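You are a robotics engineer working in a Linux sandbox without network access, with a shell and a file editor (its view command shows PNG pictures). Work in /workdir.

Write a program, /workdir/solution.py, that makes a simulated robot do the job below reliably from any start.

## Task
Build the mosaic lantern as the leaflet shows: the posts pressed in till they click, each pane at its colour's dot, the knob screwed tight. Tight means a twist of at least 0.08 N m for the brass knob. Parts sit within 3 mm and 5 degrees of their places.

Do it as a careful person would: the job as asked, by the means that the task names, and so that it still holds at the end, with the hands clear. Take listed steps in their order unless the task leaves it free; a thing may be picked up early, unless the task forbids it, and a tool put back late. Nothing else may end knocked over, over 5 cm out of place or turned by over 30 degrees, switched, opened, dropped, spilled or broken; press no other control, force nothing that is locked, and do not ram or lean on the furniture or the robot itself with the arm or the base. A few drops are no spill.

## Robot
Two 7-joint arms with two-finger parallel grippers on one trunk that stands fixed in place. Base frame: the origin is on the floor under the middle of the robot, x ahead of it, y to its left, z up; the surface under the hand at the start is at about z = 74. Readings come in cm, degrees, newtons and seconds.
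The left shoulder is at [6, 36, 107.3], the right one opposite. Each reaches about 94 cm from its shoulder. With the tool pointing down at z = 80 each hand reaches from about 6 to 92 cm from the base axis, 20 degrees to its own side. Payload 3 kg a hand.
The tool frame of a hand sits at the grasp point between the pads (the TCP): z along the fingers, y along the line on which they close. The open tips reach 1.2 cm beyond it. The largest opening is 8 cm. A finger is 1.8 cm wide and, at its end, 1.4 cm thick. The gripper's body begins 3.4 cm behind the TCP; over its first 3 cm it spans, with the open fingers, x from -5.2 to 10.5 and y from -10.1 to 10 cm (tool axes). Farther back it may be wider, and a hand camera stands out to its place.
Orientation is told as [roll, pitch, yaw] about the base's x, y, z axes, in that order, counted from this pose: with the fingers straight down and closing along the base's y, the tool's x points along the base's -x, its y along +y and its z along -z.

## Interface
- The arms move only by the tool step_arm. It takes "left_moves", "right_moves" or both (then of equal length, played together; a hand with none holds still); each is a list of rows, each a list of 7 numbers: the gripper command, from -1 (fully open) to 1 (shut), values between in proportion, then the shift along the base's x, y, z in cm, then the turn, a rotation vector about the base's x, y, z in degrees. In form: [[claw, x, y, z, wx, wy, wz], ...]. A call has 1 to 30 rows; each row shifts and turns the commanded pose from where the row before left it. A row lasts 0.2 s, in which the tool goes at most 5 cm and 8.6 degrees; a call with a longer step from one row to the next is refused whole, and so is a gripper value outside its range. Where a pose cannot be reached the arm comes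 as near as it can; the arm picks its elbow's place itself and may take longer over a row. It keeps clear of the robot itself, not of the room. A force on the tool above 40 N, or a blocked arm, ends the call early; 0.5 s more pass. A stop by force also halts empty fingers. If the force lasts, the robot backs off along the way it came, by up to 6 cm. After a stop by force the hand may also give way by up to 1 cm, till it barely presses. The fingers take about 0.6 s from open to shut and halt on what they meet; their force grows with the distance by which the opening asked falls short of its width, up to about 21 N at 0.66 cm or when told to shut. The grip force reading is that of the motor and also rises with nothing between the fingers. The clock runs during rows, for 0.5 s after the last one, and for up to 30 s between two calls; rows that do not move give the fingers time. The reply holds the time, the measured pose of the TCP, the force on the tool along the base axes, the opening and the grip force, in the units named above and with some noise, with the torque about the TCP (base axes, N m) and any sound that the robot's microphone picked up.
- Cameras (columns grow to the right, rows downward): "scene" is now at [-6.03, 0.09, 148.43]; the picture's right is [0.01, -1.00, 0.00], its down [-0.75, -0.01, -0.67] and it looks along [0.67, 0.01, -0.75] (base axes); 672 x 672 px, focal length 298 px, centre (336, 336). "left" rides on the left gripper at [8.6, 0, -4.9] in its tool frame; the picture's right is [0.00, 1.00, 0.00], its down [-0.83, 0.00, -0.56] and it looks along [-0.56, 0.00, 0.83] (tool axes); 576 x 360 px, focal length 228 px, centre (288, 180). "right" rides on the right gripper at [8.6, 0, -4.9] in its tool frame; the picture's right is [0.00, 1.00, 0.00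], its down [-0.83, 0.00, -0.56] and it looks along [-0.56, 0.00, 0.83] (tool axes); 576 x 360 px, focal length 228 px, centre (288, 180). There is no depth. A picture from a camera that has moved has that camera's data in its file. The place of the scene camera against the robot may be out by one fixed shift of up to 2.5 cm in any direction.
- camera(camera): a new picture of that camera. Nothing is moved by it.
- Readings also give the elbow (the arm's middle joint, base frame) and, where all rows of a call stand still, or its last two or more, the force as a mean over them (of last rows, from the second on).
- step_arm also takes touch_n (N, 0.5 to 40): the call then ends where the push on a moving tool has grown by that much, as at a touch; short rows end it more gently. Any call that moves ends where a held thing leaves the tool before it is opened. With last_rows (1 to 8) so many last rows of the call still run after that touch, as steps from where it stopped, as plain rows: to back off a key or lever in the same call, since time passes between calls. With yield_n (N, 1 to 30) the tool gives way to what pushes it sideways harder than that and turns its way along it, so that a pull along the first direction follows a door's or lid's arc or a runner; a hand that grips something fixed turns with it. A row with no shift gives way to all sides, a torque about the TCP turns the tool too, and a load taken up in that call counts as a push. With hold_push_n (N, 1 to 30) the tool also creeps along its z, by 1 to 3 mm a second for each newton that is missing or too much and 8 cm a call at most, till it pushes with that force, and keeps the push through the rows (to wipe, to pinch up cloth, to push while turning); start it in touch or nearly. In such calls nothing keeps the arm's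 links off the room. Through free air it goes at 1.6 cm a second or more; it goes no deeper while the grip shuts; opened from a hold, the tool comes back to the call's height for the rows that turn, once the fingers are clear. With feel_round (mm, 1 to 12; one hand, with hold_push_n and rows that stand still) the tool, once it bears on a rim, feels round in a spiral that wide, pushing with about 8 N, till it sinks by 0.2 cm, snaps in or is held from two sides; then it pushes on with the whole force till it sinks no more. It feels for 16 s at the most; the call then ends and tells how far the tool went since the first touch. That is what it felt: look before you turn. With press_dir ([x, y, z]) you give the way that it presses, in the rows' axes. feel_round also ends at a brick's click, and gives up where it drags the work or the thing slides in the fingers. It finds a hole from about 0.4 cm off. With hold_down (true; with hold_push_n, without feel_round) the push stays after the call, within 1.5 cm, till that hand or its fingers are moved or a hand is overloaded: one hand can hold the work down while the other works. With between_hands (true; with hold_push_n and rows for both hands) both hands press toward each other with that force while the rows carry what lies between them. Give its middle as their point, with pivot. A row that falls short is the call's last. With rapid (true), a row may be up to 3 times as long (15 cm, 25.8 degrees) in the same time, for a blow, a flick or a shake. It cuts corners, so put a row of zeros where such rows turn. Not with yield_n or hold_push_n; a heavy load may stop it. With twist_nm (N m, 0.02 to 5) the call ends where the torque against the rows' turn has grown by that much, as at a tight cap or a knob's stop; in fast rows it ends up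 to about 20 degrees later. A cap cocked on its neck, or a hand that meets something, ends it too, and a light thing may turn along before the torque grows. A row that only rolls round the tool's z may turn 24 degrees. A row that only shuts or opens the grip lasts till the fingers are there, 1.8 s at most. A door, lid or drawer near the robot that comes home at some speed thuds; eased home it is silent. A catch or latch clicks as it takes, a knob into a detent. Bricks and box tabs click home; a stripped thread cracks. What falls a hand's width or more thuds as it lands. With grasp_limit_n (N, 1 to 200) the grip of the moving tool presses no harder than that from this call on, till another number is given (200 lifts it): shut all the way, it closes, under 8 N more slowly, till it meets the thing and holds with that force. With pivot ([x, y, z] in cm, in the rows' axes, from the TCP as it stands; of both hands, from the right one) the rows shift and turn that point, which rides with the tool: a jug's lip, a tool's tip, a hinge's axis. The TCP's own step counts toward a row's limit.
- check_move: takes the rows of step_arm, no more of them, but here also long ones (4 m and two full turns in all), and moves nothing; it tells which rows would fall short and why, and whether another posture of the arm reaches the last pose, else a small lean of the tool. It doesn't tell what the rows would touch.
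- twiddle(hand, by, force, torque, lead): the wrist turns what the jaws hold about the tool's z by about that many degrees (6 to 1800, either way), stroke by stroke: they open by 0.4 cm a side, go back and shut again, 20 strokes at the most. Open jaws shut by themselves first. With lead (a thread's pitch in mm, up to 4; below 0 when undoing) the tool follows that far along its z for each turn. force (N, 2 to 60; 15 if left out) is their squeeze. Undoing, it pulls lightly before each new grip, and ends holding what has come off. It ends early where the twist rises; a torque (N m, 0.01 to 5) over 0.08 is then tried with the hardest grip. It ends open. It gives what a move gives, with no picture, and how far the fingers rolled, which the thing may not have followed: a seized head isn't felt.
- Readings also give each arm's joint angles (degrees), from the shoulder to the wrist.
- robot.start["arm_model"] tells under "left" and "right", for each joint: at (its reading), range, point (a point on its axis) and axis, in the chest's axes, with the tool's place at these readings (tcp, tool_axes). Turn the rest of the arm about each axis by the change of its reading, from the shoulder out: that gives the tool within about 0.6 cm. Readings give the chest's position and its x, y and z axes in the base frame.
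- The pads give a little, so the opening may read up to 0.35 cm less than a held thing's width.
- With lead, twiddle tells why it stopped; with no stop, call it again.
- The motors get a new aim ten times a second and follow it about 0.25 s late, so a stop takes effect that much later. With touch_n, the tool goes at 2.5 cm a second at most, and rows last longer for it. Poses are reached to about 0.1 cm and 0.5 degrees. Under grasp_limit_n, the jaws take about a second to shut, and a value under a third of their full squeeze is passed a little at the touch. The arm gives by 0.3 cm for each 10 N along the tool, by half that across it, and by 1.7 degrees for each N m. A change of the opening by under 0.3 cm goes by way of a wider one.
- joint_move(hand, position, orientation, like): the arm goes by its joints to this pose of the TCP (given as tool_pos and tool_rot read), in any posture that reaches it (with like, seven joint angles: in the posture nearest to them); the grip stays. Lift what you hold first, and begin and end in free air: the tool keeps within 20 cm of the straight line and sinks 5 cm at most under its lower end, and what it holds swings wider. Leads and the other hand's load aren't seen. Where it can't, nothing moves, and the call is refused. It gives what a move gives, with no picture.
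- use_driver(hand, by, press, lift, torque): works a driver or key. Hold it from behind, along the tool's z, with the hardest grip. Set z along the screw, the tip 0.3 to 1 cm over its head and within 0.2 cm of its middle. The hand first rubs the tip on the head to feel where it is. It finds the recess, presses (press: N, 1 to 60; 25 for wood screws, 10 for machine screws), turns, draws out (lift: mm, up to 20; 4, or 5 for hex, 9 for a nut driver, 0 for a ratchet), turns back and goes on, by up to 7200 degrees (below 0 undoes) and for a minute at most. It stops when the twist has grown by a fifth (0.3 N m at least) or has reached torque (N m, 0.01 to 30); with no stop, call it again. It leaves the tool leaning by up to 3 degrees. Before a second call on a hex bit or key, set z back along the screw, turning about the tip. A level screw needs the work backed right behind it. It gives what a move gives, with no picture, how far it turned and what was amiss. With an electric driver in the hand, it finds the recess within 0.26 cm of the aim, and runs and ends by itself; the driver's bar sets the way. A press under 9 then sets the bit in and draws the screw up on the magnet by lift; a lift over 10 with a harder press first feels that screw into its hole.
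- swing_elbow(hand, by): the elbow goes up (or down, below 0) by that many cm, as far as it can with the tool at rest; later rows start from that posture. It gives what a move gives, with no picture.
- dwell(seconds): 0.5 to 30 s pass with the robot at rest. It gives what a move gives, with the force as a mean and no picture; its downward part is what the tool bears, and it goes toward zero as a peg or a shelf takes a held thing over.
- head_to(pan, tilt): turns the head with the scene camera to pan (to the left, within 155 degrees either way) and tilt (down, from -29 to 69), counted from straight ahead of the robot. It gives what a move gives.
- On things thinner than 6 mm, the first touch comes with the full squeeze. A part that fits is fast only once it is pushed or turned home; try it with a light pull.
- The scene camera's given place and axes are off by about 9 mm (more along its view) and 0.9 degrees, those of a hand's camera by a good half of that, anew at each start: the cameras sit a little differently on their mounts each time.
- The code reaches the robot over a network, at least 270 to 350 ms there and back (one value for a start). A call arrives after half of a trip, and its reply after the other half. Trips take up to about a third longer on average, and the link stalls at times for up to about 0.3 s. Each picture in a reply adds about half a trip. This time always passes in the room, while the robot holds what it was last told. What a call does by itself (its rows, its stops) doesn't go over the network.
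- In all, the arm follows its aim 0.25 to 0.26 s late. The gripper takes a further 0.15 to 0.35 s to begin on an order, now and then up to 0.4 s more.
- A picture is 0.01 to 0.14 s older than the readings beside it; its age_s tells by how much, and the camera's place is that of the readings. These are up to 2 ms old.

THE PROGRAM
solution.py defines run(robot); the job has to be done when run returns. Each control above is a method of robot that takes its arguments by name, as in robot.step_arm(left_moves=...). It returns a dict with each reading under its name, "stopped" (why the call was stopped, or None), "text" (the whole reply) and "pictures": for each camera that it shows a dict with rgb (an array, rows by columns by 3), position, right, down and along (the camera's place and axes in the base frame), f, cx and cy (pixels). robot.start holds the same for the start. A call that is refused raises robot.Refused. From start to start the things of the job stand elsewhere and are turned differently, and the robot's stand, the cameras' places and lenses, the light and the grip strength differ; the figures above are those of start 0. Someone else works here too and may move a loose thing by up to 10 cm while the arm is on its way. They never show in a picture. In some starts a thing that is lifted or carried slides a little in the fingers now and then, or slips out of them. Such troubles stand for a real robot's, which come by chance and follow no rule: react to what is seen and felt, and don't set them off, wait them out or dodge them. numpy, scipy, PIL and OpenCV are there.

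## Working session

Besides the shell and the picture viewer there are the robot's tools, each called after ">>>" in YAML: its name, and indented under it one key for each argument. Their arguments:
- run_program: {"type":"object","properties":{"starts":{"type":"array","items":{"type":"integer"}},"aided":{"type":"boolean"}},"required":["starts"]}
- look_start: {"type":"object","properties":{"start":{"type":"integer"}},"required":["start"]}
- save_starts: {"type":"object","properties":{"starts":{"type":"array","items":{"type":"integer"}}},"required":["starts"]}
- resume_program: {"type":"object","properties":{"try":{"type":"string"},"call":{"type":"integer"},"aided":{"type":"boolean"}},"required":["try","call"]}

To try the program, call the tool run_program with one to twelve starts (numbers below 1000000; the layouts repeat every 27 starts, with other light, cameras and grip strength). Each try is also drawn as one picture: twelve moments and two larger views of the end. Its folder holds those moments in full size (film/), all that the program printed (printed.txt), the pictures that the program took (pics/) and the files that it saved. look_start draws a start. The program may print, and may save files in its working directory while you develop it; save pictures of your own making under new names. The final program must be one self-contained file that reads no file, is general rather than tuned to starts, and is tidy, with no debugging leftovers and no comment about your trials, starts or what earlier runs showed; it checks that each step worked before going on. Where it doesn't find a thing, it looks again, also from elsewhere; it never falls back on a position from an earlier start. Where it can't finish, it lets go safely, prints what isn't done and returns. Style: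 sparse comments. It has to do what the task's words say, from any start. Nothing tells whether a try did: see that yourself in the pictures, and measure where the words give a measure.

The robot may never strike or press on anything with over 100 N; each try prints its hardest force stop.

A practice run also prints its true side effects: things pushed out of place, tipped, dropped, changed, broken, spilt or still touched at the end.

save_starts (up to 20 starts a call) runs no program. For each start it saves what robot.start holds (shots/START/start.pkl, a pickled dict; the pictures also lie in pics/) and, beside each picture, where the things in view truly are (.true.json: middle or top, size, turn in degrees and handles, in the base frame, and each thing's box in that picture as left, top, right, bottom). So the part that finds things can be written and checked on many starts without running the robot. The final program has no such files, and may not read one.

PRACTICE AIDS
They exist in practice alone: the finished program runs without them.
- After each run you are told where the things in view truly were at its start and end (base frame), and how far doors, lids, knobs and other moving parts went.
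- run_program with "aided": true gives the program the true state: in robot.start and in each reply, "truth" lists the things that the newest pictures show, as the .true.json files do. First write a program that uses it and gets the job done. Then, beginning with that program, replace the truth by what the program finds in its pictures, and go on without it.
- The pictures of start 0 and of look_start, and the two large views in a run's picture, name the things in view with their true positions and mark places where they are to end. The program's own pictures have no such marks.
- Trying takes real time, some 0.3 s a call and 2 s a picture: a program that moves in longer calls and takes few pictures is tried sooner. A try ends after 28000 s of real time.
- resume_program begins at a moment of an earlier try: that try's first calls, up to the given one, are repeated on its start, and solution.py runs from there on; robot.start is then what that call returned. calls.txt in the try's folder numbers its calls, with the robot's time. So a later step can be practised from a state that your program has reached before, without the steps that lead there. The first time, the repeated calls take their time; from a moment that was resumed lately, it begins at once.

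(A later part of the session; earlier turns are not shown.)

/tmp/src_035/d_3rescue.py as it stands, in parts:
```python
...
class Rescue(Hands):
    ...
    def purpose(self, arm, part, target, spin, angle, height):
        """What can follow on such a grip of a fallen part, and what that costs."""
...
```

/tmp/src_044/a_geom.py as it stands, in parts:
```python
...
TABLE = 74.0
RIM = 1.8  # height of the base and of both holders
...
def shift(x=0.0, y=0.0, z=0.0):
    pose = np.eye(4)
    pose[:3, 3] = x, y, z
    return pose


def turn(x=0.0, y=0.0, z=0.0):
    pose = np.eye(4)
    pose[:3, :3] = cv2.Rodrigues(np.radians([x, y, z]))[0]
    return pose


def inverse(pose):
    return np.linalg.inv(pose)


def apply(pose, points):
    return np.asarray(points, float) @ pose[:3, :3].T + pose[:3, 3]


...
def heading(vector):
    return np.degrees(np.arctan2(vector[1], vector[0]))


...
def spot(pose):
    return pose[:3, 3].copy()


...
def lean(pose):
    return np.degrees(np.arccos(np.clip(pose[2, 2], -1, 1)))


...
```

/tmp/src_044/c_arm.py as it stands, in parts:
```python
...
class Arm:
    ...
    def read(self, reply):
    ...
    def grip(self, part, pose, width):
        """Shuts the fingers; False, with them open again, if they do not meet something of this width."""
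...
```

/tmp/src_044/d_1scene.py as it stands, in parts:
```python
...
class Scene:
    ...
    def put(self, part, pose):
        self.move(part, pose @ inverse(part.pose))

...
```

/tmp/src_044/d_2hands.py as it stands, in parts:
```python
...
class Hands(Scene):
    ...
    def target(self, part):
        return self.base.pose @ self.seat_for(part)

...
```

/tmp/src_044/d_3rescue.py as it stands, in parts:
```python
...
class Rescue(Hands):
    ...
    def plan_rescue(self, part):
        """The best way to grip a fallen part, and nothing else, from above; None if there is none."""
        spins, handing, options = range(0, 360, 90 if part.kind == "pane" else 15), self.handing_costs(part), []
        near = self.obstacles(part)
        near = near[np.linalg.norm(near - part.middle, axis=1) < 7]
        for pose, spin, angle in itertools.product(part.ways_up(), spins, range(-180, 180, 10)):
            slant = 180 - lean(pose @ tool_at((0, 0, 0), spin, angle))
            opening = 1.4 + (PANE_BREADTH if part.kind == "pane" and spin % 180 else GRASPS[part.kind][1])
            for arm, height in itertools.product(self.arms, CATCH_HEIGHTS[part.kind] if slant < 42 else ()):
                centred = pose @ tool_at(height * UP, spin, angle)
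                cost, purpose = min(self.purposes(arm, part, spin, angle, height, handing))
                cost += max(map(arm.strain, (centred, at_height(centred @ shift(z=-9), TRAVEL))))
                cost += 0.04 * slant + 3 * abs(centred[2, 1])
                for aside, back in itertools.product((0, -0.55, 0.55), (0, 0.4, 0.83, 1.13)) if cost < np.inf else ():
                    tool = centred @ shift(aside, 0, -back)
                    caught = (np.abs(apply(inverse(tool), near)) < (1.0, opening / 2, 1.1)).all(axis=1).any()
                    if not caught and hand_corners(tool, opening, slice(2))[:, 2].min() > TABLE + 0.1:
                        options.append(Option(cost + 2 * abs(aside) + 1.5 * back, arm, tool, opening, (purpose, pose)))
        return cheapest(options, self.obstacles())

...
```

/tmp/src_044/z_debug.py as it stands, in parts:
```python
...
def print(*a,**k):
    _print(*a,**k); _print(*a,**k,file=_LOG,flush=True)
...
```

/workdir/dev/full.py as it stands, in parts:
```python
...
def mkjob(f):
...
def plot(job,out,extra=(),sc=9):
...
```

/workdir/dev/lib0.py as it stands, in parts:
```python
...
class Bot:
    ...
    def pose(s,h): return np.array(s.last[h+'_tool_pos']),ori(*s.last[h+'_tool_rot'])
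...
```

View /tmp/sheet.png

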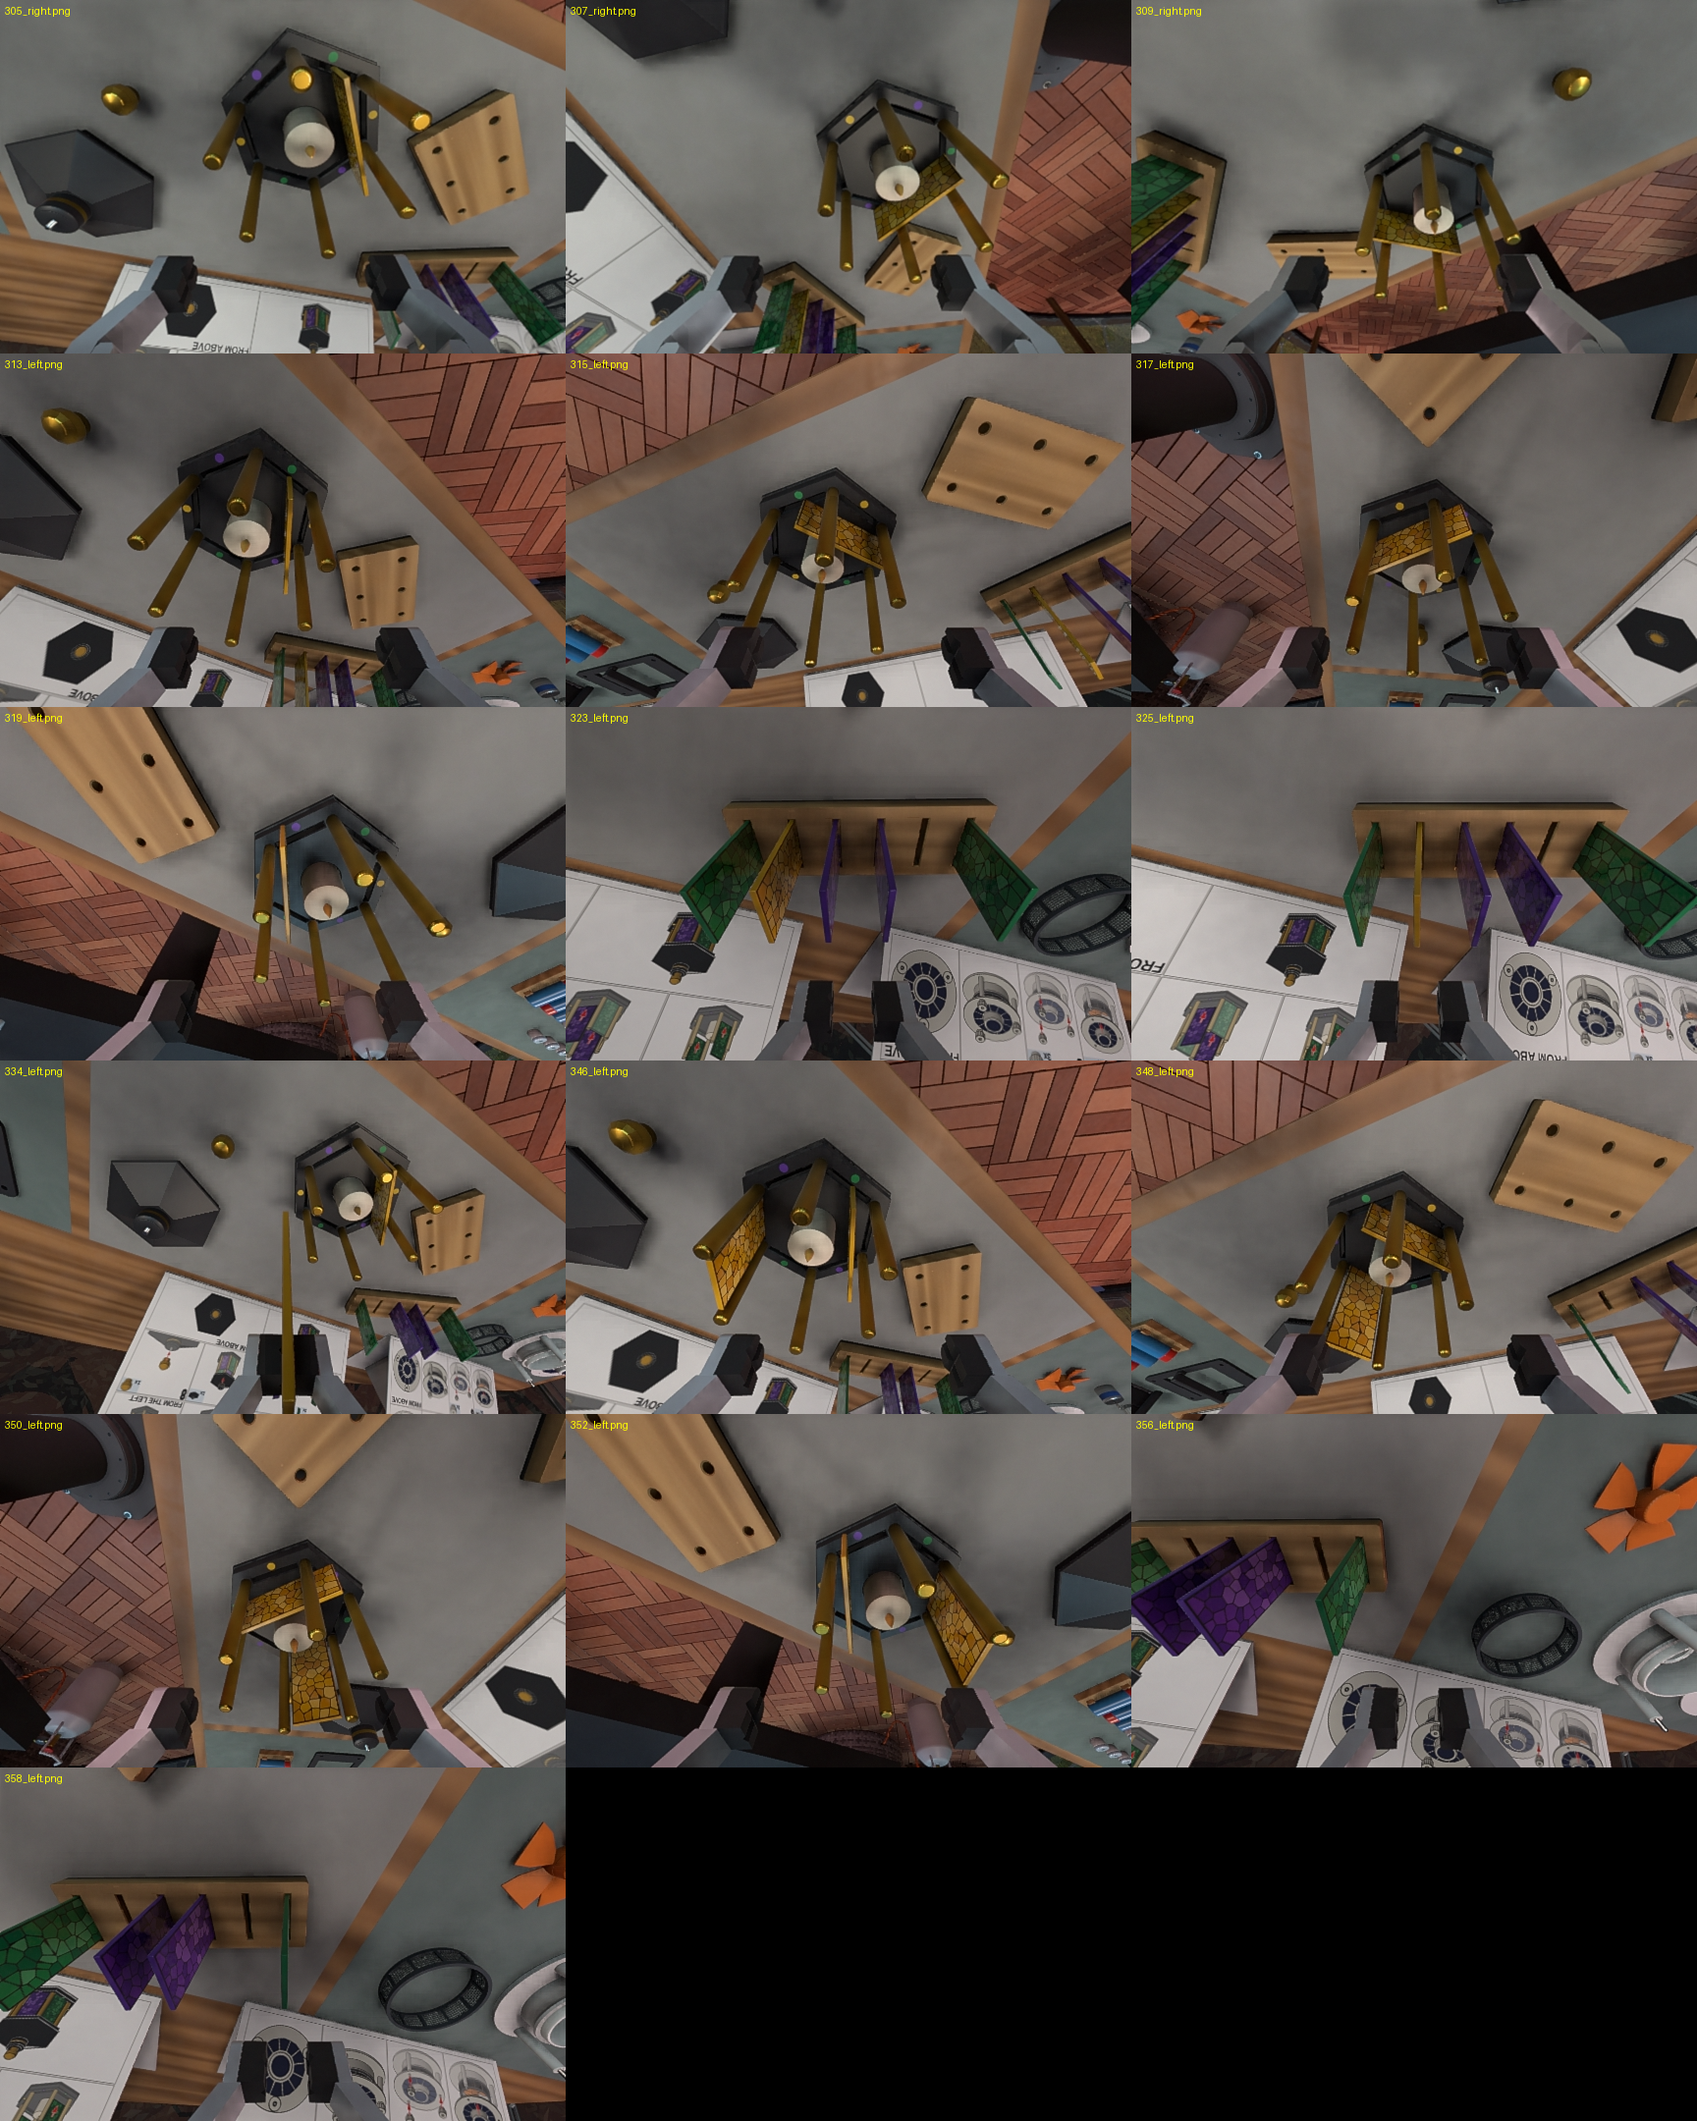

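```bash
cd /workdir; cat src/z_debug.py; cat build.sh; cat dev/res.py dev/full.py dev/x_job.py dev/ed.py
```

```text
# ======== dev only: logging
import pickle as _pk, sys as _sys
_LOG=open('log.txt','w'); _N=[0,0]; _JOB=[None]
_print=print
def print(*a,**k):
    _print(*a,**k); _print(*a,**k,file=_LOG,flush=True)
def dbg(*a): _print(*a,file=_LOG,flush=True)
def _who(d=2):
    f=_sys._getframe(d); n=[]
    while f and len(n)<12:
        if f.f_code.co_name not in('run','_run','build','<module>','move','rise','play','_w','<genexpr>','<listcomp>','_read','read','<lambda>','step','_weigh'): n.append(f.f_code.co_name)
        if f.f_code.co_name in('build','run'): break
        f=f.f_back
    return '<'.join(n[:4])
_read0=Arm.read
def _read(self,reply):
    _read0(self,reply); self.reply=reply
    extra=[l for l in reply['text'].split('\n') if not l.startswith(('t:','left_','right_','chest','head','left joints','right joints','stops so far'))]
    s=' '.join(extra).replace('; the commanded pose now lies on the row\'s line, as far along as the tool got','').replace('the force on the tool changed by as much as was asked','TOUCH')
    h=self.hand
    dbg(f"{reply['t']:.1f} {h[0]} {_who()} p{reply[h+'_tool_pos']} r{reply[h+'_tool_rot']} F{reply[h+'_wrist_force']} M{reply.get(h+'_mean force','')} T{reply[h+'_torque']} w{self.width} j4 {reply[h+'_joint angles'][3]} j7 {reply[h+'_joint angles'][6]} {s}")
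    if reply['stopped'] and 'as much as was asked' not in reply['stopped'] and 'torque asked' not in reply['stopped']: _print('!!STOP',reply['t'],_who(),reply['stopped'][:150])
Arm.read=_read
def _now(): return max(a.reply['t'] for a in _JOB[0].arms)
def _look(self):
    r=self.robot.camera(camera=self.hand); pic=r['pictures'][self.hand]; v=self.view=View(pic,self); v.truth=r.get('truth'); _N[0]+=1; v.n=_N[0]
    tag=[w for w in _who(2).split('<') if w not in('views_from','look_at')][0].replace('see_panes','straighten'); job=_JOB[0]
    meta={k:x for k,x in pic.items() if k!='rgb'}
    _pk.dump(dict(png=cv2.imencode('.png',pic['rgb'])[1],pic=meta,hand=self.hand,pose=self.pose,width=self.width,truth=v.truth,offset=self.lens.offset,grey=self.lens.grey,
        t=_now(),who=_who(1),hold=self.hold if self.load else None,load=job.parts.index(self.load) if self.load else None,colours=job.colours,
        lenses={a.hand:(a.lens.offset,a.lens.grey) for a in job.arms},
        parts=[(p.kind,p.colour,p.pose,job.parts.index(p.carrier) if p.carrier else None) for p in job.parts]),open(f'v{_N[0]:03d}_{tag}.pkl','wb'))
    dbg('   PIC',_N[0],tag)
    return v
Arm.look=_look
_init0=Job.__init__
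def _init(self,robot): _JOB[0]=self; _init0(self,robot)
Job.__init__=_init
def _wrap(cls,name,show):
    f=getattr(cls,name)
    def _w(self,*a,**k):
        before={p:p.pose for p in self.parts}; r=f(self,*a,**k); show(self,r,before,*a); return r
    setattr(cls,name,_w)
def _name(part): return {'base':'lantern base','candle':'pillar candle','roof':'lantern roof','knob':'brass knob','post':'brass post','holder':'post holder','rack':'pane holder'}.get(part.kind) or f'{part.colour} mosaic pane'
def _err(part,view):
    ts=[t for t in view.truth or [] if t['name']==_name(part)]
    if not ts or part.pose is None: return ''
    t=min(ts,key=lambda t:np.linalg.norm(t['centre']-part.middle))
    return f"ERR {((apply(part.pose,[0,0,t['size'][2]/2])-t['centre'])@levelled(view.tool)[:3,:3]).round(2)} tilt {lean(part.pose):.1f}/{t['tilt']}"
_match0=match; _Q=[0]
def match(*a): _Q[0]=_match0(*a); return _Q[0]
def _d(p,b): return (p.position-spot(b[p])).round(2) if b[p] is not None and p.pose is not None else ''
def _see(s,r,b,part,views,*a):
    dbg('   see',_now(),part,r,f'q{_Q[0]:.2f}',_d(part,b),f'lean {lean(part.pose):.1f}',_err(part,views[-1]))
_wrap(Scene,'see',_see)
def _held(s,r,b,arm,view):
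    d=_d(arm.load,b); (dbg if r and abs(d[2])<.4 else print)('   held',_now(),arm.load,r,f'q{_Q[0]:.2f}',(d@levelled(view.tool)[:3,:3]).round(2),_err(arm.load,view))
_wrap(Scene,'see_held',_held)
_wrap(Scene,'search',lambda s,r,b,part,views:(dbg if r and b[part] is None else print)('   search',_now(),part,r,part.pose is not None and part.position.round(1),_err(part,views[-1])))
_wrap(Scene,'see_dots',lambda s,r,b,v:dbg('   dots',_now(),r,s.base.position.round(3),round(heading(s.base.pose[:3,0]),2),_err(s.base,v)))
_wrap(Hands,'calibrate',lambda s,r,b:(dbg if r else print)('   cal',r,[(spot(arm.lens.offset).round(3),turn_between(np.eye(4),arm.lens.offset).round(2)) for arm in s.arms],s.base.position.round(3),round(heading(s.base.pose[:3,0]),2)))
_wrap(Hands,'enter',lambda s,r,b,arm,tool,force:dbg('   enter',_now(),arm.load,r,(spot(arm.pose)-spot(tool)).round(2)))

_wrap(Scene,'search_fallen',lambda s,r,b,part,views:dbg('   fallen',_now(),part,f'q{r:.2f} n{len(views)}',part.middle.round(1),'in',part.carrier,_err(part,views[0])))
_wrap(Scene,'see_tipped',lambda s,r,b,part,view:dbg('   tipped',_now(),part,r,f'q{_Q[0]:.2f}',_err(part,view),f'lean {lean(part.pose):.1f}'))
_wrap(Hands,'show_load',lambda s,r,b,arm:print('   shown',_now(),arm.load,f'q{_Q[0]:.2f}',spot(arm.hold).round(2),_err(arm.load,s.other(arm).view)))
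_wrap(Rescue,'plan_rescue',lambda s,r,b,part:(print if _who(3).startswith('rescue') else dbg)('   plan',part,r and f'{r.cost:.1f} {r.arm.hand} {r.purpose[0]} slant {180-lean(r.tool):.0f} at {apply(inverse(r.purpose[1]),spot(r.tool)).round(1)}'))
_weigh0=Arm.weigh
def _weigh(self):
    w=_weigh0(self); dbg('   weigh',self.load,w); return w
Arm.weigh=_weigh
_wrap(Rescue,'locate',lambda s,r,b,part:print('   located',_now(),part,part.middle.round(1),f'lean {lean(part.pose):.0f}','in',part.carrier))
_wrap(Rescue,'drag',lambda s,r,b,part:print('   dragged',_now(),part,_d(part,b)))
_wrap(Scene,'mark_mat',lambda s,r,b,v:dbg('   mat',s.mat))
#!/bin/bash
# usage: build.sh [final|debug]
cd /workdir
cat src/a_geom.py src/b_*.py src/c_arm.py src/d_*.py > solution.py
[ "$1" != final ] && cat src/z_debug.py >> solution.py
[ -n "$2" ] && cat "$2" >> solution.py
python -m py_compile solution.py && wc -l solution.py
# res.py vfile [test.py] : solution = debug build + saved state + test (default: finish the job); prints the call number
exec(open('/workdir/dev/full.py').read())
import base64,subprocess
f=sys.argv[1]; job=mkjob(f); d=load(f); d.pop('png'); d.pop('truth')
d.update(mat=job.mat,leaflet=job.leaflet.astype(np.float16),origins=[p.origin and (job.parts.index(p.origin[0]),p.origin[1]) for p in job.parts])
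s=f'''
_STATE=_pk.loads(__import__('base64').b64decode({base64.b64encode(pickle.dumps(d))!r}))
def restore(robot):
    job=Job(robot); job.colours=_STATE['colours']; job.mat=_STATE['mat']; job.leaflet=_STATE['leaflet'].astype(float)
    for a in job.arms: a.lens.offset,a.lens.grey=_STATE['lenses'][a.hand]; a.opening=a.width; a.posture=_POSTURE[a.hand]
    for p,(k,c,pose,car),o in zip(job.parts,_STATE['parts'],_STATE['origins']):
        p.colour,p.pose,p.carrier,p.origin=c,pose,job.parts[car] if car is not None else None,o and (job.parts[o[0]],o[1])
        p.fallen=not p.carrier and k in GRASPS and bool(o or p.position[2]>TABLE+.3 or lean(pose)>1)
    if _STATE['load'] is not None:
        a=job.left if _STATE['hand']=='left' else job.right; a.load=job.parts[_STATE['load']]; a.hold=_STATE['hold']; a.gripped=a.width; a.opening=0; a.load.fallen=False
    return job
_POSTURE=dict(left=[5.4, 7.7, 4.7, 117.4, -0.8, 54.8, 10.5],right=[6.9, -2.7, 4.8, 121.5, 0.3, 61.3, 11.5])
def run(robot):
    job=restore(robot); job.build(); job.finish(); print(_now(),[str(p) for p in job.waiting()])
'''+(open(sys.argv[2]).read() if sys.argv[2:] else '')
open('/tmp/extra.py','w').write(s); subprocess.run(['./build.sh','debug','/tmp/extra.py'])
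n=int(os.path.basename(f)[1:4]); print([l for l in open(os.path.dirname(f)+'/calls.txt') if 'camera' in l][n-1])
# full classes without a robot: job=mkjob(vfile)
exec(open('/workdir/dev/kit.py').read())
for f in ('d_2hands','d_3rescue','d_4job'): exec(compile(open(f'/workdir/src/{f}.py').read(),f'/workdir/src/{f}.py','exec'))
def mkjob(f):
    d=load(f); st=load('/workdir/shots/0/start.pkl'); st.setdefault('stopped',None); st.setdefault('text','')
    job=Job(types.SimpleNamespace(start=st)); job.colours=d['colours']
    first=[load(g) for g in sorted(glob.glob(os.path.dirname(f)+'/v*_reach_for.pkl'))[:1]][0]
    for p,(k,c,pose,car) in zip(job.parts,first['parts']):
        p.colour,p.pose=c,pose
        if car: p.origin=(job.parts[car],inverse(job.parts[car].pose)@levelled(pose))
    job.mark_mat([vload(g) for g in sorted(glob.glob(os.path.dirname(f)+"/v*_overview.pkl"))[:2]])
    for p,(k,c,pose,car) in zip(job.parts,d['parts']): p.colour,p.pose,p.carrier=c,pose,job.parts[car] if car is not None else None
    for a in job.arms: a.lens.offset,a.lens.grey=d['lenses'][a.hand]; a.pose=a.home.copy()
    return job
def plot(job,out,extra=(),sc=9):
    im=np.full((50*sc,110*sc,3),255,np.uint8)
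    P=lambda p:np.c_[(55-p[:,1])*sc,(95-p[:,0])*sc].astype(np.int32)
    cv2.polylines(im,[P(np.array([job.mat[0],(job.mat[0][0],job.mat[1][1]),job.mat[1],(job.mat[1][0],job.mat[0][1])]))],True,(200,200,200))
    for p in job.others():
        cv2.polylines(im,[cv2.convexHull(P(apply(p.pose,SHAPES[p.kind][0])))],True,{'yellow':(200,160,0),'green':(0,160,0),'purple':(160,0,200)}.get(p.stuff,(0,0,0)))
    for pts,c in extra: cv2.polylines(im,[cv2.convexHull(P(pts))],True,c)
    if out: Image.fromarray(im).save(out)
    return im

# dev only: let go on purpose after a number of carried rows
_ARMED={}
_play0=Arm.play
def _play(self,rows,**guard):
    if self.load and self.load in _ARMED and not guard:
        k=_ARMED[self.load]
        if k<len(rows):
            del _ARMED[self.load]; print('   DROP',_now(),self.load,'row',k,'at',(spot(self.pose)+np.sum([r[:3] for r in rows[:k+2]],axis=0)).round())
            rows=list(rows[:k+5])+[[0]*6]*(k+5-len(rows)); claw=1-(self.width+1.6)/4
            moves=[[1.0 if i<k else claw,*map(float,r)] for i,r in enumerate(rows)]
            self.robot.step_arm(**{self.hand+'_moves':moves[-30:]})
            rows=[[0]*6]*3
        else: _ARMED[self.load]-=len(rows)
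    elif guard: _ARMED.pop(self.load,None)
    return _play0(self,rows,**guard)
Arm.play=_play
_PLAN={}
_take0=Hands.take
def _take(self,part,*a):
    if not _PLAN:
        rng=_PLAN['rng']=np.random.default_rng(int(self.base.position[0]*1e5)%100000)
        for p in [self.posts[rng.integers(6)],self.panes[rng.integers(6)],[self.candle,self.roof][rng.integers(2)],self.knob]: _PLAN[p]=int(rng.integers(2,10 if p is self.knob else 20))
    arm=_take0(self,part,*a)
    if part in _PLAN: _ARMED[part]=_PLAN.pop(part)
    return arm
Hands.take=_take
def sub(f,a,b):
    f='/workdir/src/'+f; s=open(f).read(); assert s.count(a)==1,(f,a,s.count(a)); open(f,'w').write(s.replace(a,b))
def between(f,start,end,new):
    f='/workdir/src/'+f; s=open(f).read(); assert s.count(start)==1,(start,s.count(start)); i=s.index(start); j=s.index(end,i+1) if end else len(s); open(f,'w').write(s[:i]+new+s[j:])
```

```bash
cd /workdir; cat src/b_wshape.py; nproc; du -sh runs; df -h . | tail -1
```

```text
# ---------------------------------------------------------------- parts, found by their outlines

def contour(view, corners, count=100):
    """Points along the outline of a convex piece as the camera sees it, and their outward normals in the picture."""
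    pixels = view.project(corners)
    ring = cv2.convexHull(pixels.astype(np.float32), returnPoints=False)[:, 0]
    ring = np.r_[ring, ring[0]]
    sides = np.diff(pixels[ring], axis=0)
    lengths = np.linalg.norm(sides, axis=1) + 1e-6
    ends = np.r_[0, lengths.cumsum()]
    marks = np.arange(0.3, ends[-1], max(1.5, ends[-1] / count))
    side = np.searchsorted(ends, marks) - 1
    points = np.transpose([np.interp(marks, ends, axis) for axis in corners[ring].T])
    return points, (sides[:, ::-1] * (1, -1) / lengths[:, None])[side]


class Outline:
    """What one view should show of the edges of some parts, to be tried at nearby places."""

    def __init__(self, view, parts, others, count=100):
        """With None for the others, nothing is taken to be hidden."""
        self.view, self.strokes, self.length = view, [], 0
        for part in parts:
            whole = not part.upright or part.kind == "knob" or part.kind == "post" and part.pose[2, 3] > TABLE + RIM
            for k, piece in enumerate(SHAPES[part.kind][:2 if whole else 1]):
                corners = apply(part.pose, piece)
                if apply(inverse(view.camera), corners)[:, 2].min() < 0.5:
                    continue
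                points, normals = contour(view, corners, count)
                lit = apply(inverse(view.tool), points)[:, 2] > view.shade
                points, normals = points[lit], normals[lit]
                self.length += len(points)
                if others is not None:
                    free = view.sees(points, (*parts, *others), part, k)
                    points, normals = points[free], normals[free]
                if len(points):
                    self.strokes.append(("yellow" if k and part.kind == "candle" else part.stuff, points, normals))

    def places(self, points, moves):
        return self.view.project(points @ moves[:, :3, :3].transpose(0, 2, 1) + moves[:, None, :3, 3])

    def contrast(self, moves, blur):
        """For each move and each point, how much more the inside is like the part than the outside."""
        view, columns = self.view, [np.zeros((len(moves), 0))]
        for stuff, points, normals in self.strokes:
            pixels, across = self.places(points, moves), (blur + 1.3) * normals
            image = view.likeness(stuff, blur)
            step = sample(image, pixels - across) - sample(image, pixels + across)
            columns.append(np.where(view.shows(pixels), step, np.nan))
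        return np.hstack(columns)

    def sharpness(self, moves):
        columns = [np.zeros((len(moves), 0))]
        for _, points, normals in self.strokes:
            pixels = self.places(points, moves)
            step = sample(self.view.rgb, pixels - 0.8 * normals) - sample(self.view.rgb, pixels + 0.8 * normals)
            columns.append(np.linalg.norm(step, axis=-1).clip(0, 0.7))
        return np.hstack(columns)

    def travel(self, moves):
        """How many pixels each move shifts each point across the outline."""
        columns = [((self.places(points, moves) - self.view.project(points)) * normals).sum(axis=-1)
                   for _, points, normals in self.strokes]
        return np.abs(np.hstack([np.zeros((len(moves), 0))] + columns))


def moved(parts, move):
    return [part.at(move @ part.pose) for part in parts]


def share(steps):
    return np.nansum(steps, axis=1) / np.maximum(np.isfinite(steps).sum(axis=1), 0.45 * steps.shape[1] + 1)


def match(views, parts, others):
    """How well the views bear these parts out, from 0 to about 1."""
    outlines = [Outline(view, parts, others) for view in views]
    steps = np.hstack([outline.contrast(np.eye(4)[None], 1) for outline in outlines])
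    return np.nansum(steps) / max(np.isfinite(steps).sum(), 0.25 * max(outline.length for outline in outlines), 1)


def refine(views, parts, others, frame, spans):
    """The move that lays the parts' outline best on the views; spans limit its shifts and turns in this frame."""
    spans, free, best = np.array(spans, float), np.flatnonzero(spans), np.zeros(6)
    ticks = np.linspace(-1, 1, {1: 41, 2: 15, 3: 9, 4: 5}.get(len(free), 3))
    grid = np.zeros((len(ticks) ** len(free), 6))
    grid[:, free] = list(itertools.product(ticks, repeat=len(free)))
    reach = spans.copy()
    for _ in range(12):
        def moves(steps):
            return frame @ motions(best + steps) @ inverse(motions(best[None])[0]) @ inverse(frame)

        here = moved(parts, frame @ motions(best[None])[0] @ inverse(frame))
        outlines = [Outline(view, here, others, 200 // len(parts) + 40) for view in views]
        travel = np.hstack([outline.travel(moves(np.diag(reach * (ticks[1] - ticks[0]))[free])) for outline in outlines])
        if travel.shape[1] < 8:
            break
        coarseness = travel.max(axis=1)
        blur = int(np.clip(coarseness.max() / 2 + 0.5, 1, 8))
        weights = (travel ** 2 / ((travel ** 2).sum(axis=1, keepdims=True) + 1e-9)).sum(axis=0)
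        steps = (best + grid * reach).clip(-spans, spans) - best
        scores = np.nan_to_num(np.hstack([outline.contrast(moves(steps), blur) for outline in outlines]))
        if coarseness.max() < 1.1:
            scores = ramp(scores, 0, 0.6) * np.hstack([outline.sharpness(moves(steps)) for outline in outlines])
        best = best + steps[(scores @ weights - 1e-3 * (grid ** 2).sum(axis=1)).argmax()]
        if coarseness.max() < 0.3:
            break
        reach[free] *= np.where(coarseness > 0.4 * coarseness.max(), max(0.3, 0.62 - 0.03 * len(ticks)), 1)
    return frame @ motions(best[None])[0] @ inverse(frame)


def search(views, parts, others, yaws):
    """Where in the work area these parts, given about the origin, show best: (match, move)."""
    offsets = level_grid(np.arange(-4, 4, 0.5), np.arange(-4, 4, 0.5), 0.0).reshape(-1, 3)
    moves = motions(np.c_[offsets, 0 * offsets])
    rivals = [part.surface()[::4, :2] for part in others if part.stuff == parts[0].stuff]
    room = 0.4 * np.ptp(SHAPES[parts[0].kind][0][:, :2], axis=0).min()
    found = []
    for centre in level_grid(*(np.arange(low + 4, high, 8) for low, high in WORK_AREA), TABLE).reshape(-1, 3):
        places = centre + offsets + parts[0].middle[2] * UP
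        likely = np.max([sample(view.likeness(parts[0].stuff, 2), view.project(places)) for view in views], axis=0) > 0.2
        for points in rivals:
            likely &= np.linalg.norm(places[:, None, :2] - points, axis=-1).min(axis=1) > room
        for yaw in yaws if likely.any() else ():
            pose = shift(*centre) @ turn(z=yaw)
            outlines = [Outline(view, moved(parts, pose), None, 16 + 32 // len(parts)) for view in views]
            scores = share(np.hstack([outline.contrast(moves[likely], 2) for outline in outlines]))
            found.append((scores.max(), moves[likely][scores.argmax()] @ pose))
    found.sort(key=lambda item: -item[0])
    tried, best = [], (0, None)
    for _, pose in found:
        if len(tried) < 4 and all(gap(spot(pose), place) > 2.5 for place in tried):
            tried.append(spot(pose))
            pose = refine(views, moved(parts, pose), others, pose, (0.8, 0.8, 0, 0, 0, 8 * (len(yaws) > 1))) @ pose
            best = max(best, (match(views, moved(parts, pose), others), pose), key=rating)
    return best


def tipped(view, pane):
    """The pose to which a seated pane has tipped: its top face shows as a smooth strip between two edges."""
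    across = np.arange(-50, 51) * 0.025
    patch = np.log(0.3 + sample(view.rgb, view.project(apply(pane.pose, level_grid(np.linspace(-1.5, 1.5, 21), across, 10.0)))))
    profile = np.median(patch, axis=0)
    edges = np.linalg.norm(profile[6:] - profile[:-6], axis=1)
    rough = np.convolve(np.abs(np.diff(patch, axis=0)).mean(axis=(0, 2)), np.ones(7) / 7, "same")[10:-10]
    scores = np.sqrt(edges[14:] * edges[:-14]) * ramp(profile[10:-10] @ TINTS[pane.colour], 0, 0.1) / (0.01 + rough)
    return pane.pose @ turn(x=-np.degrees(across[10 + scores.argmax()] / 10))


# ---------------------------------------------------------------- fallen parts, found where all views agree

def evidence(view, part, others):
    """For each pixel: 1 where it shows the part's stuff that no other part explains, below 0 where the part cannot be.

    The first layer holds for points above the holders' tops, the second for points that these can hide."""
    rivals, tall, low = (cv2.dilate(view.cover(parts, TABLE), np.ones((5, 5))) for parts in (
        [other for other in others if other.stuff == part.stuff], [other for other in others if other.kind in GRASPS], others))
    likeness = (view.likeness(part.stuff, 1) - view.likeness("wood", 1)).clip(0) * (1 - rivals)
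    return np.dstack([likeness - 0.7 * (1 - likeness) * (1 - np.maximum(screens, rivals)) for screens in (tall, low)])


def likely_poses(views, part, others):
    """Poses of the part's middle that put its inside on the evidence of all views, best first."""
    maps, random = [evidence(view, part, others) for view in views], np.random.default_rng(len(views))
    core = CORES[part.kind] - part.at(np.eye(4)).middle

    def support(points):
        votes = sum(sample(image, view.project(points)) for view, image in zip(views, maps)) / len(views)
        return np.where(points[..., 2] > TABLE + RIM, votes[..., 0], votes[..., 1]) - 2 * (TABLE + 0.1 - points[..., 2]).clip(0)

    def merit(poses):
        return support(core @ poses[..., :3, :3].swapaxes(-1, -2) + poses[..., None, :3, 3]).mean(axis=-1)

    places = np.concatenate([level_grid(*(np.arange(*span, 0.5) for span in WORK_AREA), TABLE + z).reshape(-1, 3)
                             for z in np.arange(0.3, 18, 0.7)])
    weights = support(places).clip(0) ** 3 + 1e-12
    a, b, c = random.choice(places, (3, 40000), p=weights / weights.sum()) + random.normal(0, 0.15, (3, 40000, 3))
    near = np.flatnonzero(np.linalg.norm(a - b, axis=1) < 10)[:5000]
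    axes = np.linalg.qr(np.stack([b - a, c - a, np.cross(b - a, c - a)], axis=-1)[near])[0][..., [1, 2, 0]]
    poses = np.tile(np.eye(4), (len(near), 1, 1))
    poses[:, :3, :3], poses[:, :3, 3] = axes * np.linalg.det(axes)[:, None, None], (a + b)[near] / 2
    poses = poses[np.argsort(-merit(poses))[:80]]
    for scale in np.geomspace(1, 0.1, 24):
        steps = random.normal(size=(len(poses), 24, 6)) * scale * (0.5, 0.5, 1.5, 9, 9, 25)
        steps[:, 0] = 0
        trials = poses[:, None] @ motions(steps.reshape(-1, 6)).reshape(len(poses), -1, 4, 4)
        poses = trials[np.arange(len(poses)), merit(trials).argmax(axis=1)]
    return poses[np.argsort(-merit(poses))]


def search_fallen(views, part, others):
    """How a part lies or leans anywhere in the work area: (match, pose)."""
    middle = shift(*part.at(np.eye(4)).middle)
    flips = Rotation.create_group("I")[::2].as_rotvec(degrees=True) if part.kind == "knob" else ((0, 0, 0), (180, 0, 0))
    spans = (0.5, 0.5, 1.2, *(2 * [20 if part.kind == "knob" else 6]), 10 * (part.kind in SPINS))

    def improved(pose):
        pose = refine(views, [part.at(pose)], others, pose @ middle, spans) @ pose
        return match(views, [part.at(pose)], others) - 0.3 * max(0, TABLE - 0.2 - part.at(pose).lowest), pose

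    tried, found = [], []
    for pose in likely_poses(views, part, others):
        apart = [np.linalg.norm(spot(pose - p)) > 1.5 or part.kind != "knob" and abs(pose[:3, 2] @ p[:3, 2]) < 0.98 for p in tried]
        if len(tried) < (3 if part.kind == "knob" else 5) and all(apart):
            tried.append(pose)
            trials = [pose @ turn(*flip) @ inverse(middle) for flip in flips]
            found += [improved(trial) for trial in trials if trial[2, 2] >= {"pane": 0, "knob": -1}.get(part.kind, -0.8)]
    for kept in (5, 3, 2, 1):
        found = [max(old, improved(old[1]), key=rating) for old in sorted(found, key=rating)[-kept:]]
    return found[0]
2
4.5G	runs
/dev/vda        252G  6.2G   76G   8% /
```

View /workdir/runs/044_start69/film.png

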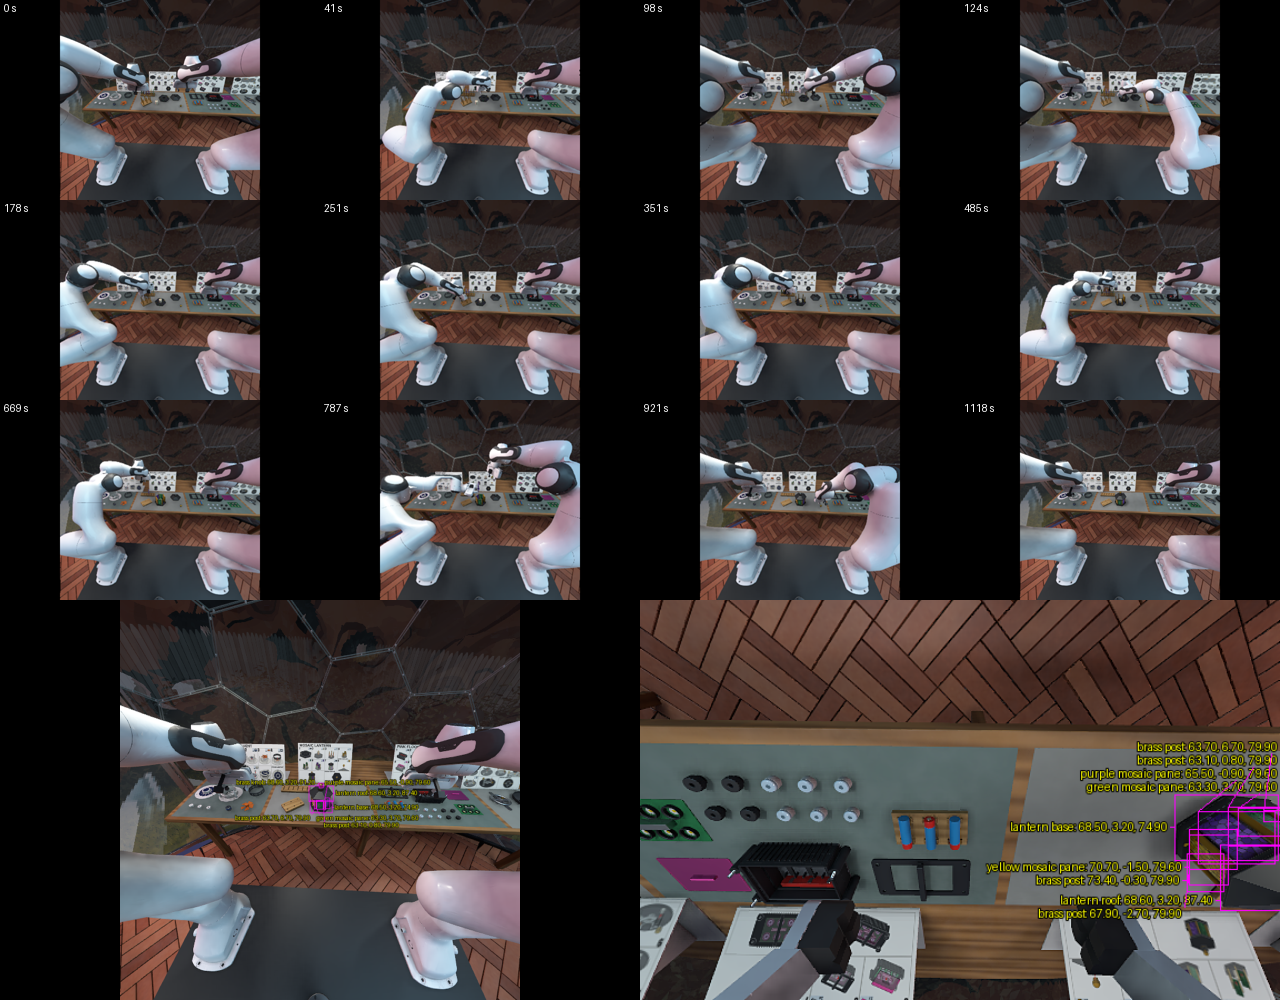

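```bash
cd /workdir; cat dev/kit.py; ls runs/041_start57 | head -100 | tr '\n' ' '; cat runs/041_start57/printed.txt | tail -30; cat runs/041_start56/printed.txt | tail -20
```

```text
import sys,json,pickle,glob,time,os,types
from PIL import Image, ImageDraw
for f in ('a_geom','b_vision','b_wshape','c_arm','d_1scene'):
    if os.path.exists(f'/workdir/src/{f}.py'): exec(compile(open(f'/workdir/src/{f}.py').read(),f'/workdir/src/{f}.py','exec'))
np.set_printoptions(suppress=True,linewidth=200,precision=3)
def load(f): return pickle.load(open(f,'rb'))
def mkarm(read,h):
    read=dict(read); read.setdefault('text',''); read.setdefault('stopped',None)
    return Arm(types.SimpleNamespace(start=read),h)
def startviews(s):
    d=load(f'/workdir/shots/{s}/start.pkl'); out=[]
    for h in('left','right'):
        a=mkarm(d,h)
        if abs(a.pose[1,3])<50: out.append(View(d['pictures'][h],a))
    return out
def starttruth(s):
    T={}
    for c in ['scene','left','right']:
        for t in json.load(open(f'/workdir/shots/{s}/pics/000_{c}.true.json'))['things']: T[(t['name'],tuple(t['centre']))]=t
    return list(T.values())
def tr(T,n): return [t for t in T if n in t['name']]
def yawof(p): return heading(p[:3,0])
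NAMES={'base':'lantern base','candle':'pillar candle','roof':'lantern roof','knob':'brass knob','post':'brass post','holder':'post holder','rack':'pane holder'}
def pname(p): return NAMES.get(p.kind) or f'{p.colour} mosaic pane'
def tpose(t):
    dy=90 if 'lantern' in t['name'] else 0
    return shift(t['centre'][0],t['centre'][1],t['centre'][2]-t['size'][2]/2)@turn(z=t['yaw']+dy)
def vload(f):
    d=load(f); lens=Lens(); lens.offset=d['offset']; lens.grey=d['grey']
    pic=dict(d['pic'],rgb=cv2.imdecode(d['png'],1))
    v=View(pic,types.SimpleNamespace(lens=lens,pose=d['pose'],width=d['width'],load=Part(d['parts'][d['load']][0]) if d['load'] is not None else None)); v.raw=pic['rgb']; v.d=d; v.name=f
    v.parts=[]
    for k,c,p,s in d['parts']:
        q=Part(k,p,c); q.seat=s; v.parts.append(q)
    return v
def montage(ims,out,cols,sc=1):
    ims=[cv2.resize(i,None,fx=sc,fy=sc,interpolation=cv2.INTER_AREA if sc<1 else cv2.INTER_NEAREST) for i in ims]
    ims=[np.dstack([i]*3) if i.ndim==2 else i for i in ims]
    h=max(i.shape[0] for i in ims); w=max(i.shape[1] for i in ims); W=np.zeros((h*((len(ims)+cols-1)//cols),w*cols,3),np.uint8)
    for k,i in enumerate(ims): W[k//cols*h:k//cols*h+i.shape[0],k%cols*w:k%cols*w+i.shape[1]]=i
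    Image.fromarray(W).save(out)
def draw(v,parts,others,box=None,sc=3,pad=25,img=None,gain=1.0):
    o=Outline(v,parts,others or [Part('knob',shift(0,0,0))],160); im=(v.rgb*150*gain).clip(0,255).astype(np.uint8) if img is None else np.dstack([(img*255).astype(np.uint8)]*3)
    px=np.concatenate([v.project(p) for _,p,_ in o.strokes]) if o.strokes else np.array([[288,180.]])
    c=(px.min(0)+px.max(0))/2; h=np.array(box) /2 if box else np.ptp(px,axis=0)/2+pad
    x0,y0=(c-h).astype(int); w,hh=(2*h).astype(int)
    M=np.float32([[sc,0,(-x0+.5)*sc-.5],[0,sc,(-y0+.5)*sc-.5]]); im=cv2.warpAffine(im,M,(int(w*sc),int(hh*sc)),flags=cv2.INTER_CUBIC)
    for p in px@M[:,:2].T+M[:,2]: cv2.circle(im,tuple((p*16).astype(int)),12,(255,0,0),-1,cv2.LINE_AA,4)
    return np.ascontiguousarray(im[::-1,::-1])
calls.txt film film.png log.txt pics printed.txt solution.py v001_overview.pkl v002_overview.pkl v003_calibrate.pkl v004_calibrate.pkl v005_calibrate.pkl v006_calibrate.pkl v007_calibrate.pkl v008_calibrate.pkl v009_calibrate.pkl v010_calibrate.pkl v011_calibrate.pkl v012_calibrate.pkl v013_calibrate.pkl v014_calibrate.pkl v015_reach_for.pkl v016_circle.pkl v017_circle.pkl v018_circle.pkl v019_circle.pkl v020_reach_for.pkl v021_inspect.pkl v022_inspect.pkl v023_inspect.pkl v024_inspect.pkl v025_overview.pkl v026_overview.pkl v027_inspect.pkl v028_reach_for.pkl v029_inspect.pkl v030_inspect.pkl v031_reach_for.pkl v032_inspect.pkl v033_reach_for.pkl v034_inspect.pkl v035_reach_for.pkl v036_inspect.pkl v037_reach_for.pkl v038_inspect.pkl v039_reach_for.pkl v040_inspect.pkl v041_reach_for.pkl v042_circle.pkl v043_circle.pkl v044_circle.pkl v045_circle.pkl v046_reach_for.pkl v047_inspect.pkl v048_circle.pkl v049_circle.pkl v050_circle.pkl v051_circle.pkl v052_circle.pkl v053_circle.pkl v054_circle.pkl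 v055_circle.pkl v056_circle.pkl v057_circle.pkl v058_circle.pkl v059_circle.pkl v060_circle.pkl v061_circle.pkl v062_circle.pkl v063_circle.pkl v064_circle.pkl v065_circle.pkl v066_circle.pkl v067_circle.pkl v068_circle.pkl v069_circle.pkl v070_circle.pkl v071_circle.pkl v072_circle.pkl v073_circle.pkl v074_circle.pkl v075_circle.pkl v076_circle.pkl v077_circle.pkl v078_circle.pkl v079_circle.pkl v080_circle.pkl v081_circle.pkl v082_circle.pkl v083_circle.pkl v084_circle.pkl v085_circle.pkl v086_circle.pkl v087_circle.pkl    plan post None
Trouble: no hand can get at the fallen post
   located 509.7 post [71.3  4.1 76.4] lean 90 in None
   plan post None
Trouble: no hand can get at the fallen post
   located 540.9 post [71.3  4.1 76.4] lean 90 in None
   plan post None
Trouble: no hand can get at the fallen post
   located 571.3 post [71.3  4.1 76.4] lean 90 in None
   plan post None
Trouble: no hand can get at the fallen post
   located 600.9 post [71.3  4.1 76.4] lean 90 in None
   plan post None
Trouble: no hand can get at the fallen post
   located 631.1 post [71.3  4.1 76.4] lean 90 in None
   plan post None
Trouble: no hand can get at the fallen post
   located 662.6 post [71.3  4.1 76.4] lean 90 in None
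   plan post None
Trouble: no hand can get at the fallen post
   located 692.8 post [71.3  4.1 76.4] lean 90 in None
   plan post None
Trouble: no hand can get at the fallen post
   located 722.6 post [71.3  4.1 76.4] lean 90 in None
   plan post None
Trouble: no hand can get at the fallen post
   located 753.4 post [71.3  4.1 76.4] lean 90 in None
   plan post None
Trouble: no hand can get at the fallen post
Not fitted: post, green pane, yellow pane, purple pane, purple pane, yellow pane, green pane, roof, knob
Trouble: no hand can get at the fallen purple pane
   located 957.7 purple pane [92.5 27.5 74.2] lean 90 in None
   plan purple pane None
Trouble: no hand can get at the fallen purple pane
   located 993.2 purple pane [92.5 27.5 74.2] lean 90 in None
   plan purple pane None
Trouble: no hand can get at the fallen purple pane
   located 1029.4 purple pane [92.5 27.5 74.2] lean 90 in None
   plan purple pane None
Trouble: no hand can get at the fallen purple pane
   located 1063.9 purple pane [92.5 27.5 74.2] lean 90 in None
   plan purple pane None
Trouble: no hand can get at the fallen purple pane
   located 1099.6 purple pane [92.5 27.5 74.2] lean 90 in None
   plan purple pane None
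Trouble: no hand can get at the fallen purple pane
   located 1136.0 purple pane [92.5 27.5 74.2] lean 90 in None
   plan purple pane None
Trouble: no hand can get at the fallen purple pane
Not fitted: purple pane, roof, knob
```

```bash
cd /workdir
cat > dev/t_in.py <<'E'
exec(open('/workdir/dev/full.py').read())
import re
src=open('/workdir/src/d_3rescue.py').read()
def variant(sl):
    g=dict(globals()); exec(src.replace('slant < 42',f'slant < {sl}'),g); return g['Rescue'].plan_rescue
job=mkjob('/workdir/runs/041_start57/v060_circle.pkl')
post=[p for p in job.posts if not p.carrier][0]
print('base',job.base.position,heading(job.base.pose[:3,0]),post.middle,post.pose[:3,2])
def show(r): return r and f'{r.cost:.1f} {r.arm.hand} {r.purpose[0]} slant {180-lean(r.tool):.0f} yaw {heading(r.tool[:3,2]):.0f} at {apply(inverse(r.purpose[1]),spot(r.tool)).round(1)}'
for sl in (42,55,65,75):
    t=time.time(); print(sl,show(variant(sl)(job,post)),time.time()-t)
plot(job,'/tmp/p57.png')
free=job.target(post); post.pose,post.carrier=free,job.base
job.put(job.base,shift(65.2,-1.8,TABLE))
job.knob.pose=shift(67.6,-17.6,TABLE); job.roof.pose=shift(79.9,-22,TABLE)
pane=job.panes[0]; pane.carrier=None
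for k in range(6):
  for r in (2.4,3.5,4.4):
    pane.pose=job.base.pose@turn(z=60*k+60)@shift(r,0,RIM+2.17)@turn(z=90)@turn(y=90)@shift(z=-5)
    print(k,r,pane.middle,[show(variant(sl)(job,pane)) for sl in (65,85)])
E
python3 dev/t_in.py
```

```text
base [68.269  3.24  74.   ] 7.062803728066055 [71.303  4.139 76.35 ] [ 0.219 -0.976  0.   ]
42 None 1.0292167663574219
55 None 1.2759613990783691
65 None 1.4786126613616943
75 None 1.6449165344238281
0 2.4 [66.4    0.278 77.97 ] [None, None]
0 3.5 [66.95   1.231 77.97 ] [None, None]
0 4.4 [67.4    2.011 77.97 ] ['7.8 right keep slant 60 yaw -30 at [-0.6  0.  10.3]', '7.8 right keep slant 60 yaw -30 at [-0.6  0.  10.3]']
1 2.4 [64.     0.278 77.97 ] [None, None]
1 3.5 [63.45   1.231 77.97 ] [None, None]
1 4.4 [63.     2.011 77.97 ] ['7.8 left keep slant 60 yaw 30 at [-0.6  0.  10.3]', '7.8 left keep slant 60 yaw 30 at [-0.6  0.  10.3]']
2 2.4 [62.8  -1.8  77.97] [None, None]
2 3.5 [61.7  -1.8  77.97] [None, None]
2 4.4 [60.8  -1.8  77.97] [None, None]
3 2.4 [64.    -3.878 77.97 ] [None, None]
3 3.5 [63.45  -4.831 77.97 ] [None, None]
3 4.4 [63.    -5.611 77.97 ] ['7.9 right keep slant 60 yaw -30 at [ 0.6  0.  10.3]', '7.9 right keep slant 60 yaw -30 at [ 0.6  0.  10.3]']
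4 2.4 [66.4   -3.878 77.97 ] [None, None]
4 3.5 [66.95  -4.831 77.97 ] [None, None]
4 4.4 [67.4   -5.611 77.97 ] ['7.8 left keep slant 60 yaw 30 at [ 0.6  0.  10.3]', '7.8 left keep slant 60 yaw 30 at [ 0.6  0.  10.3]']
5 2.4 [67.6  -1.8  77.97] [None, None]
5 3.5 [68.7  -1.8  77.97] [None, None]
5 4.4 [69.6  -1.8  77.97] [None, None]
```

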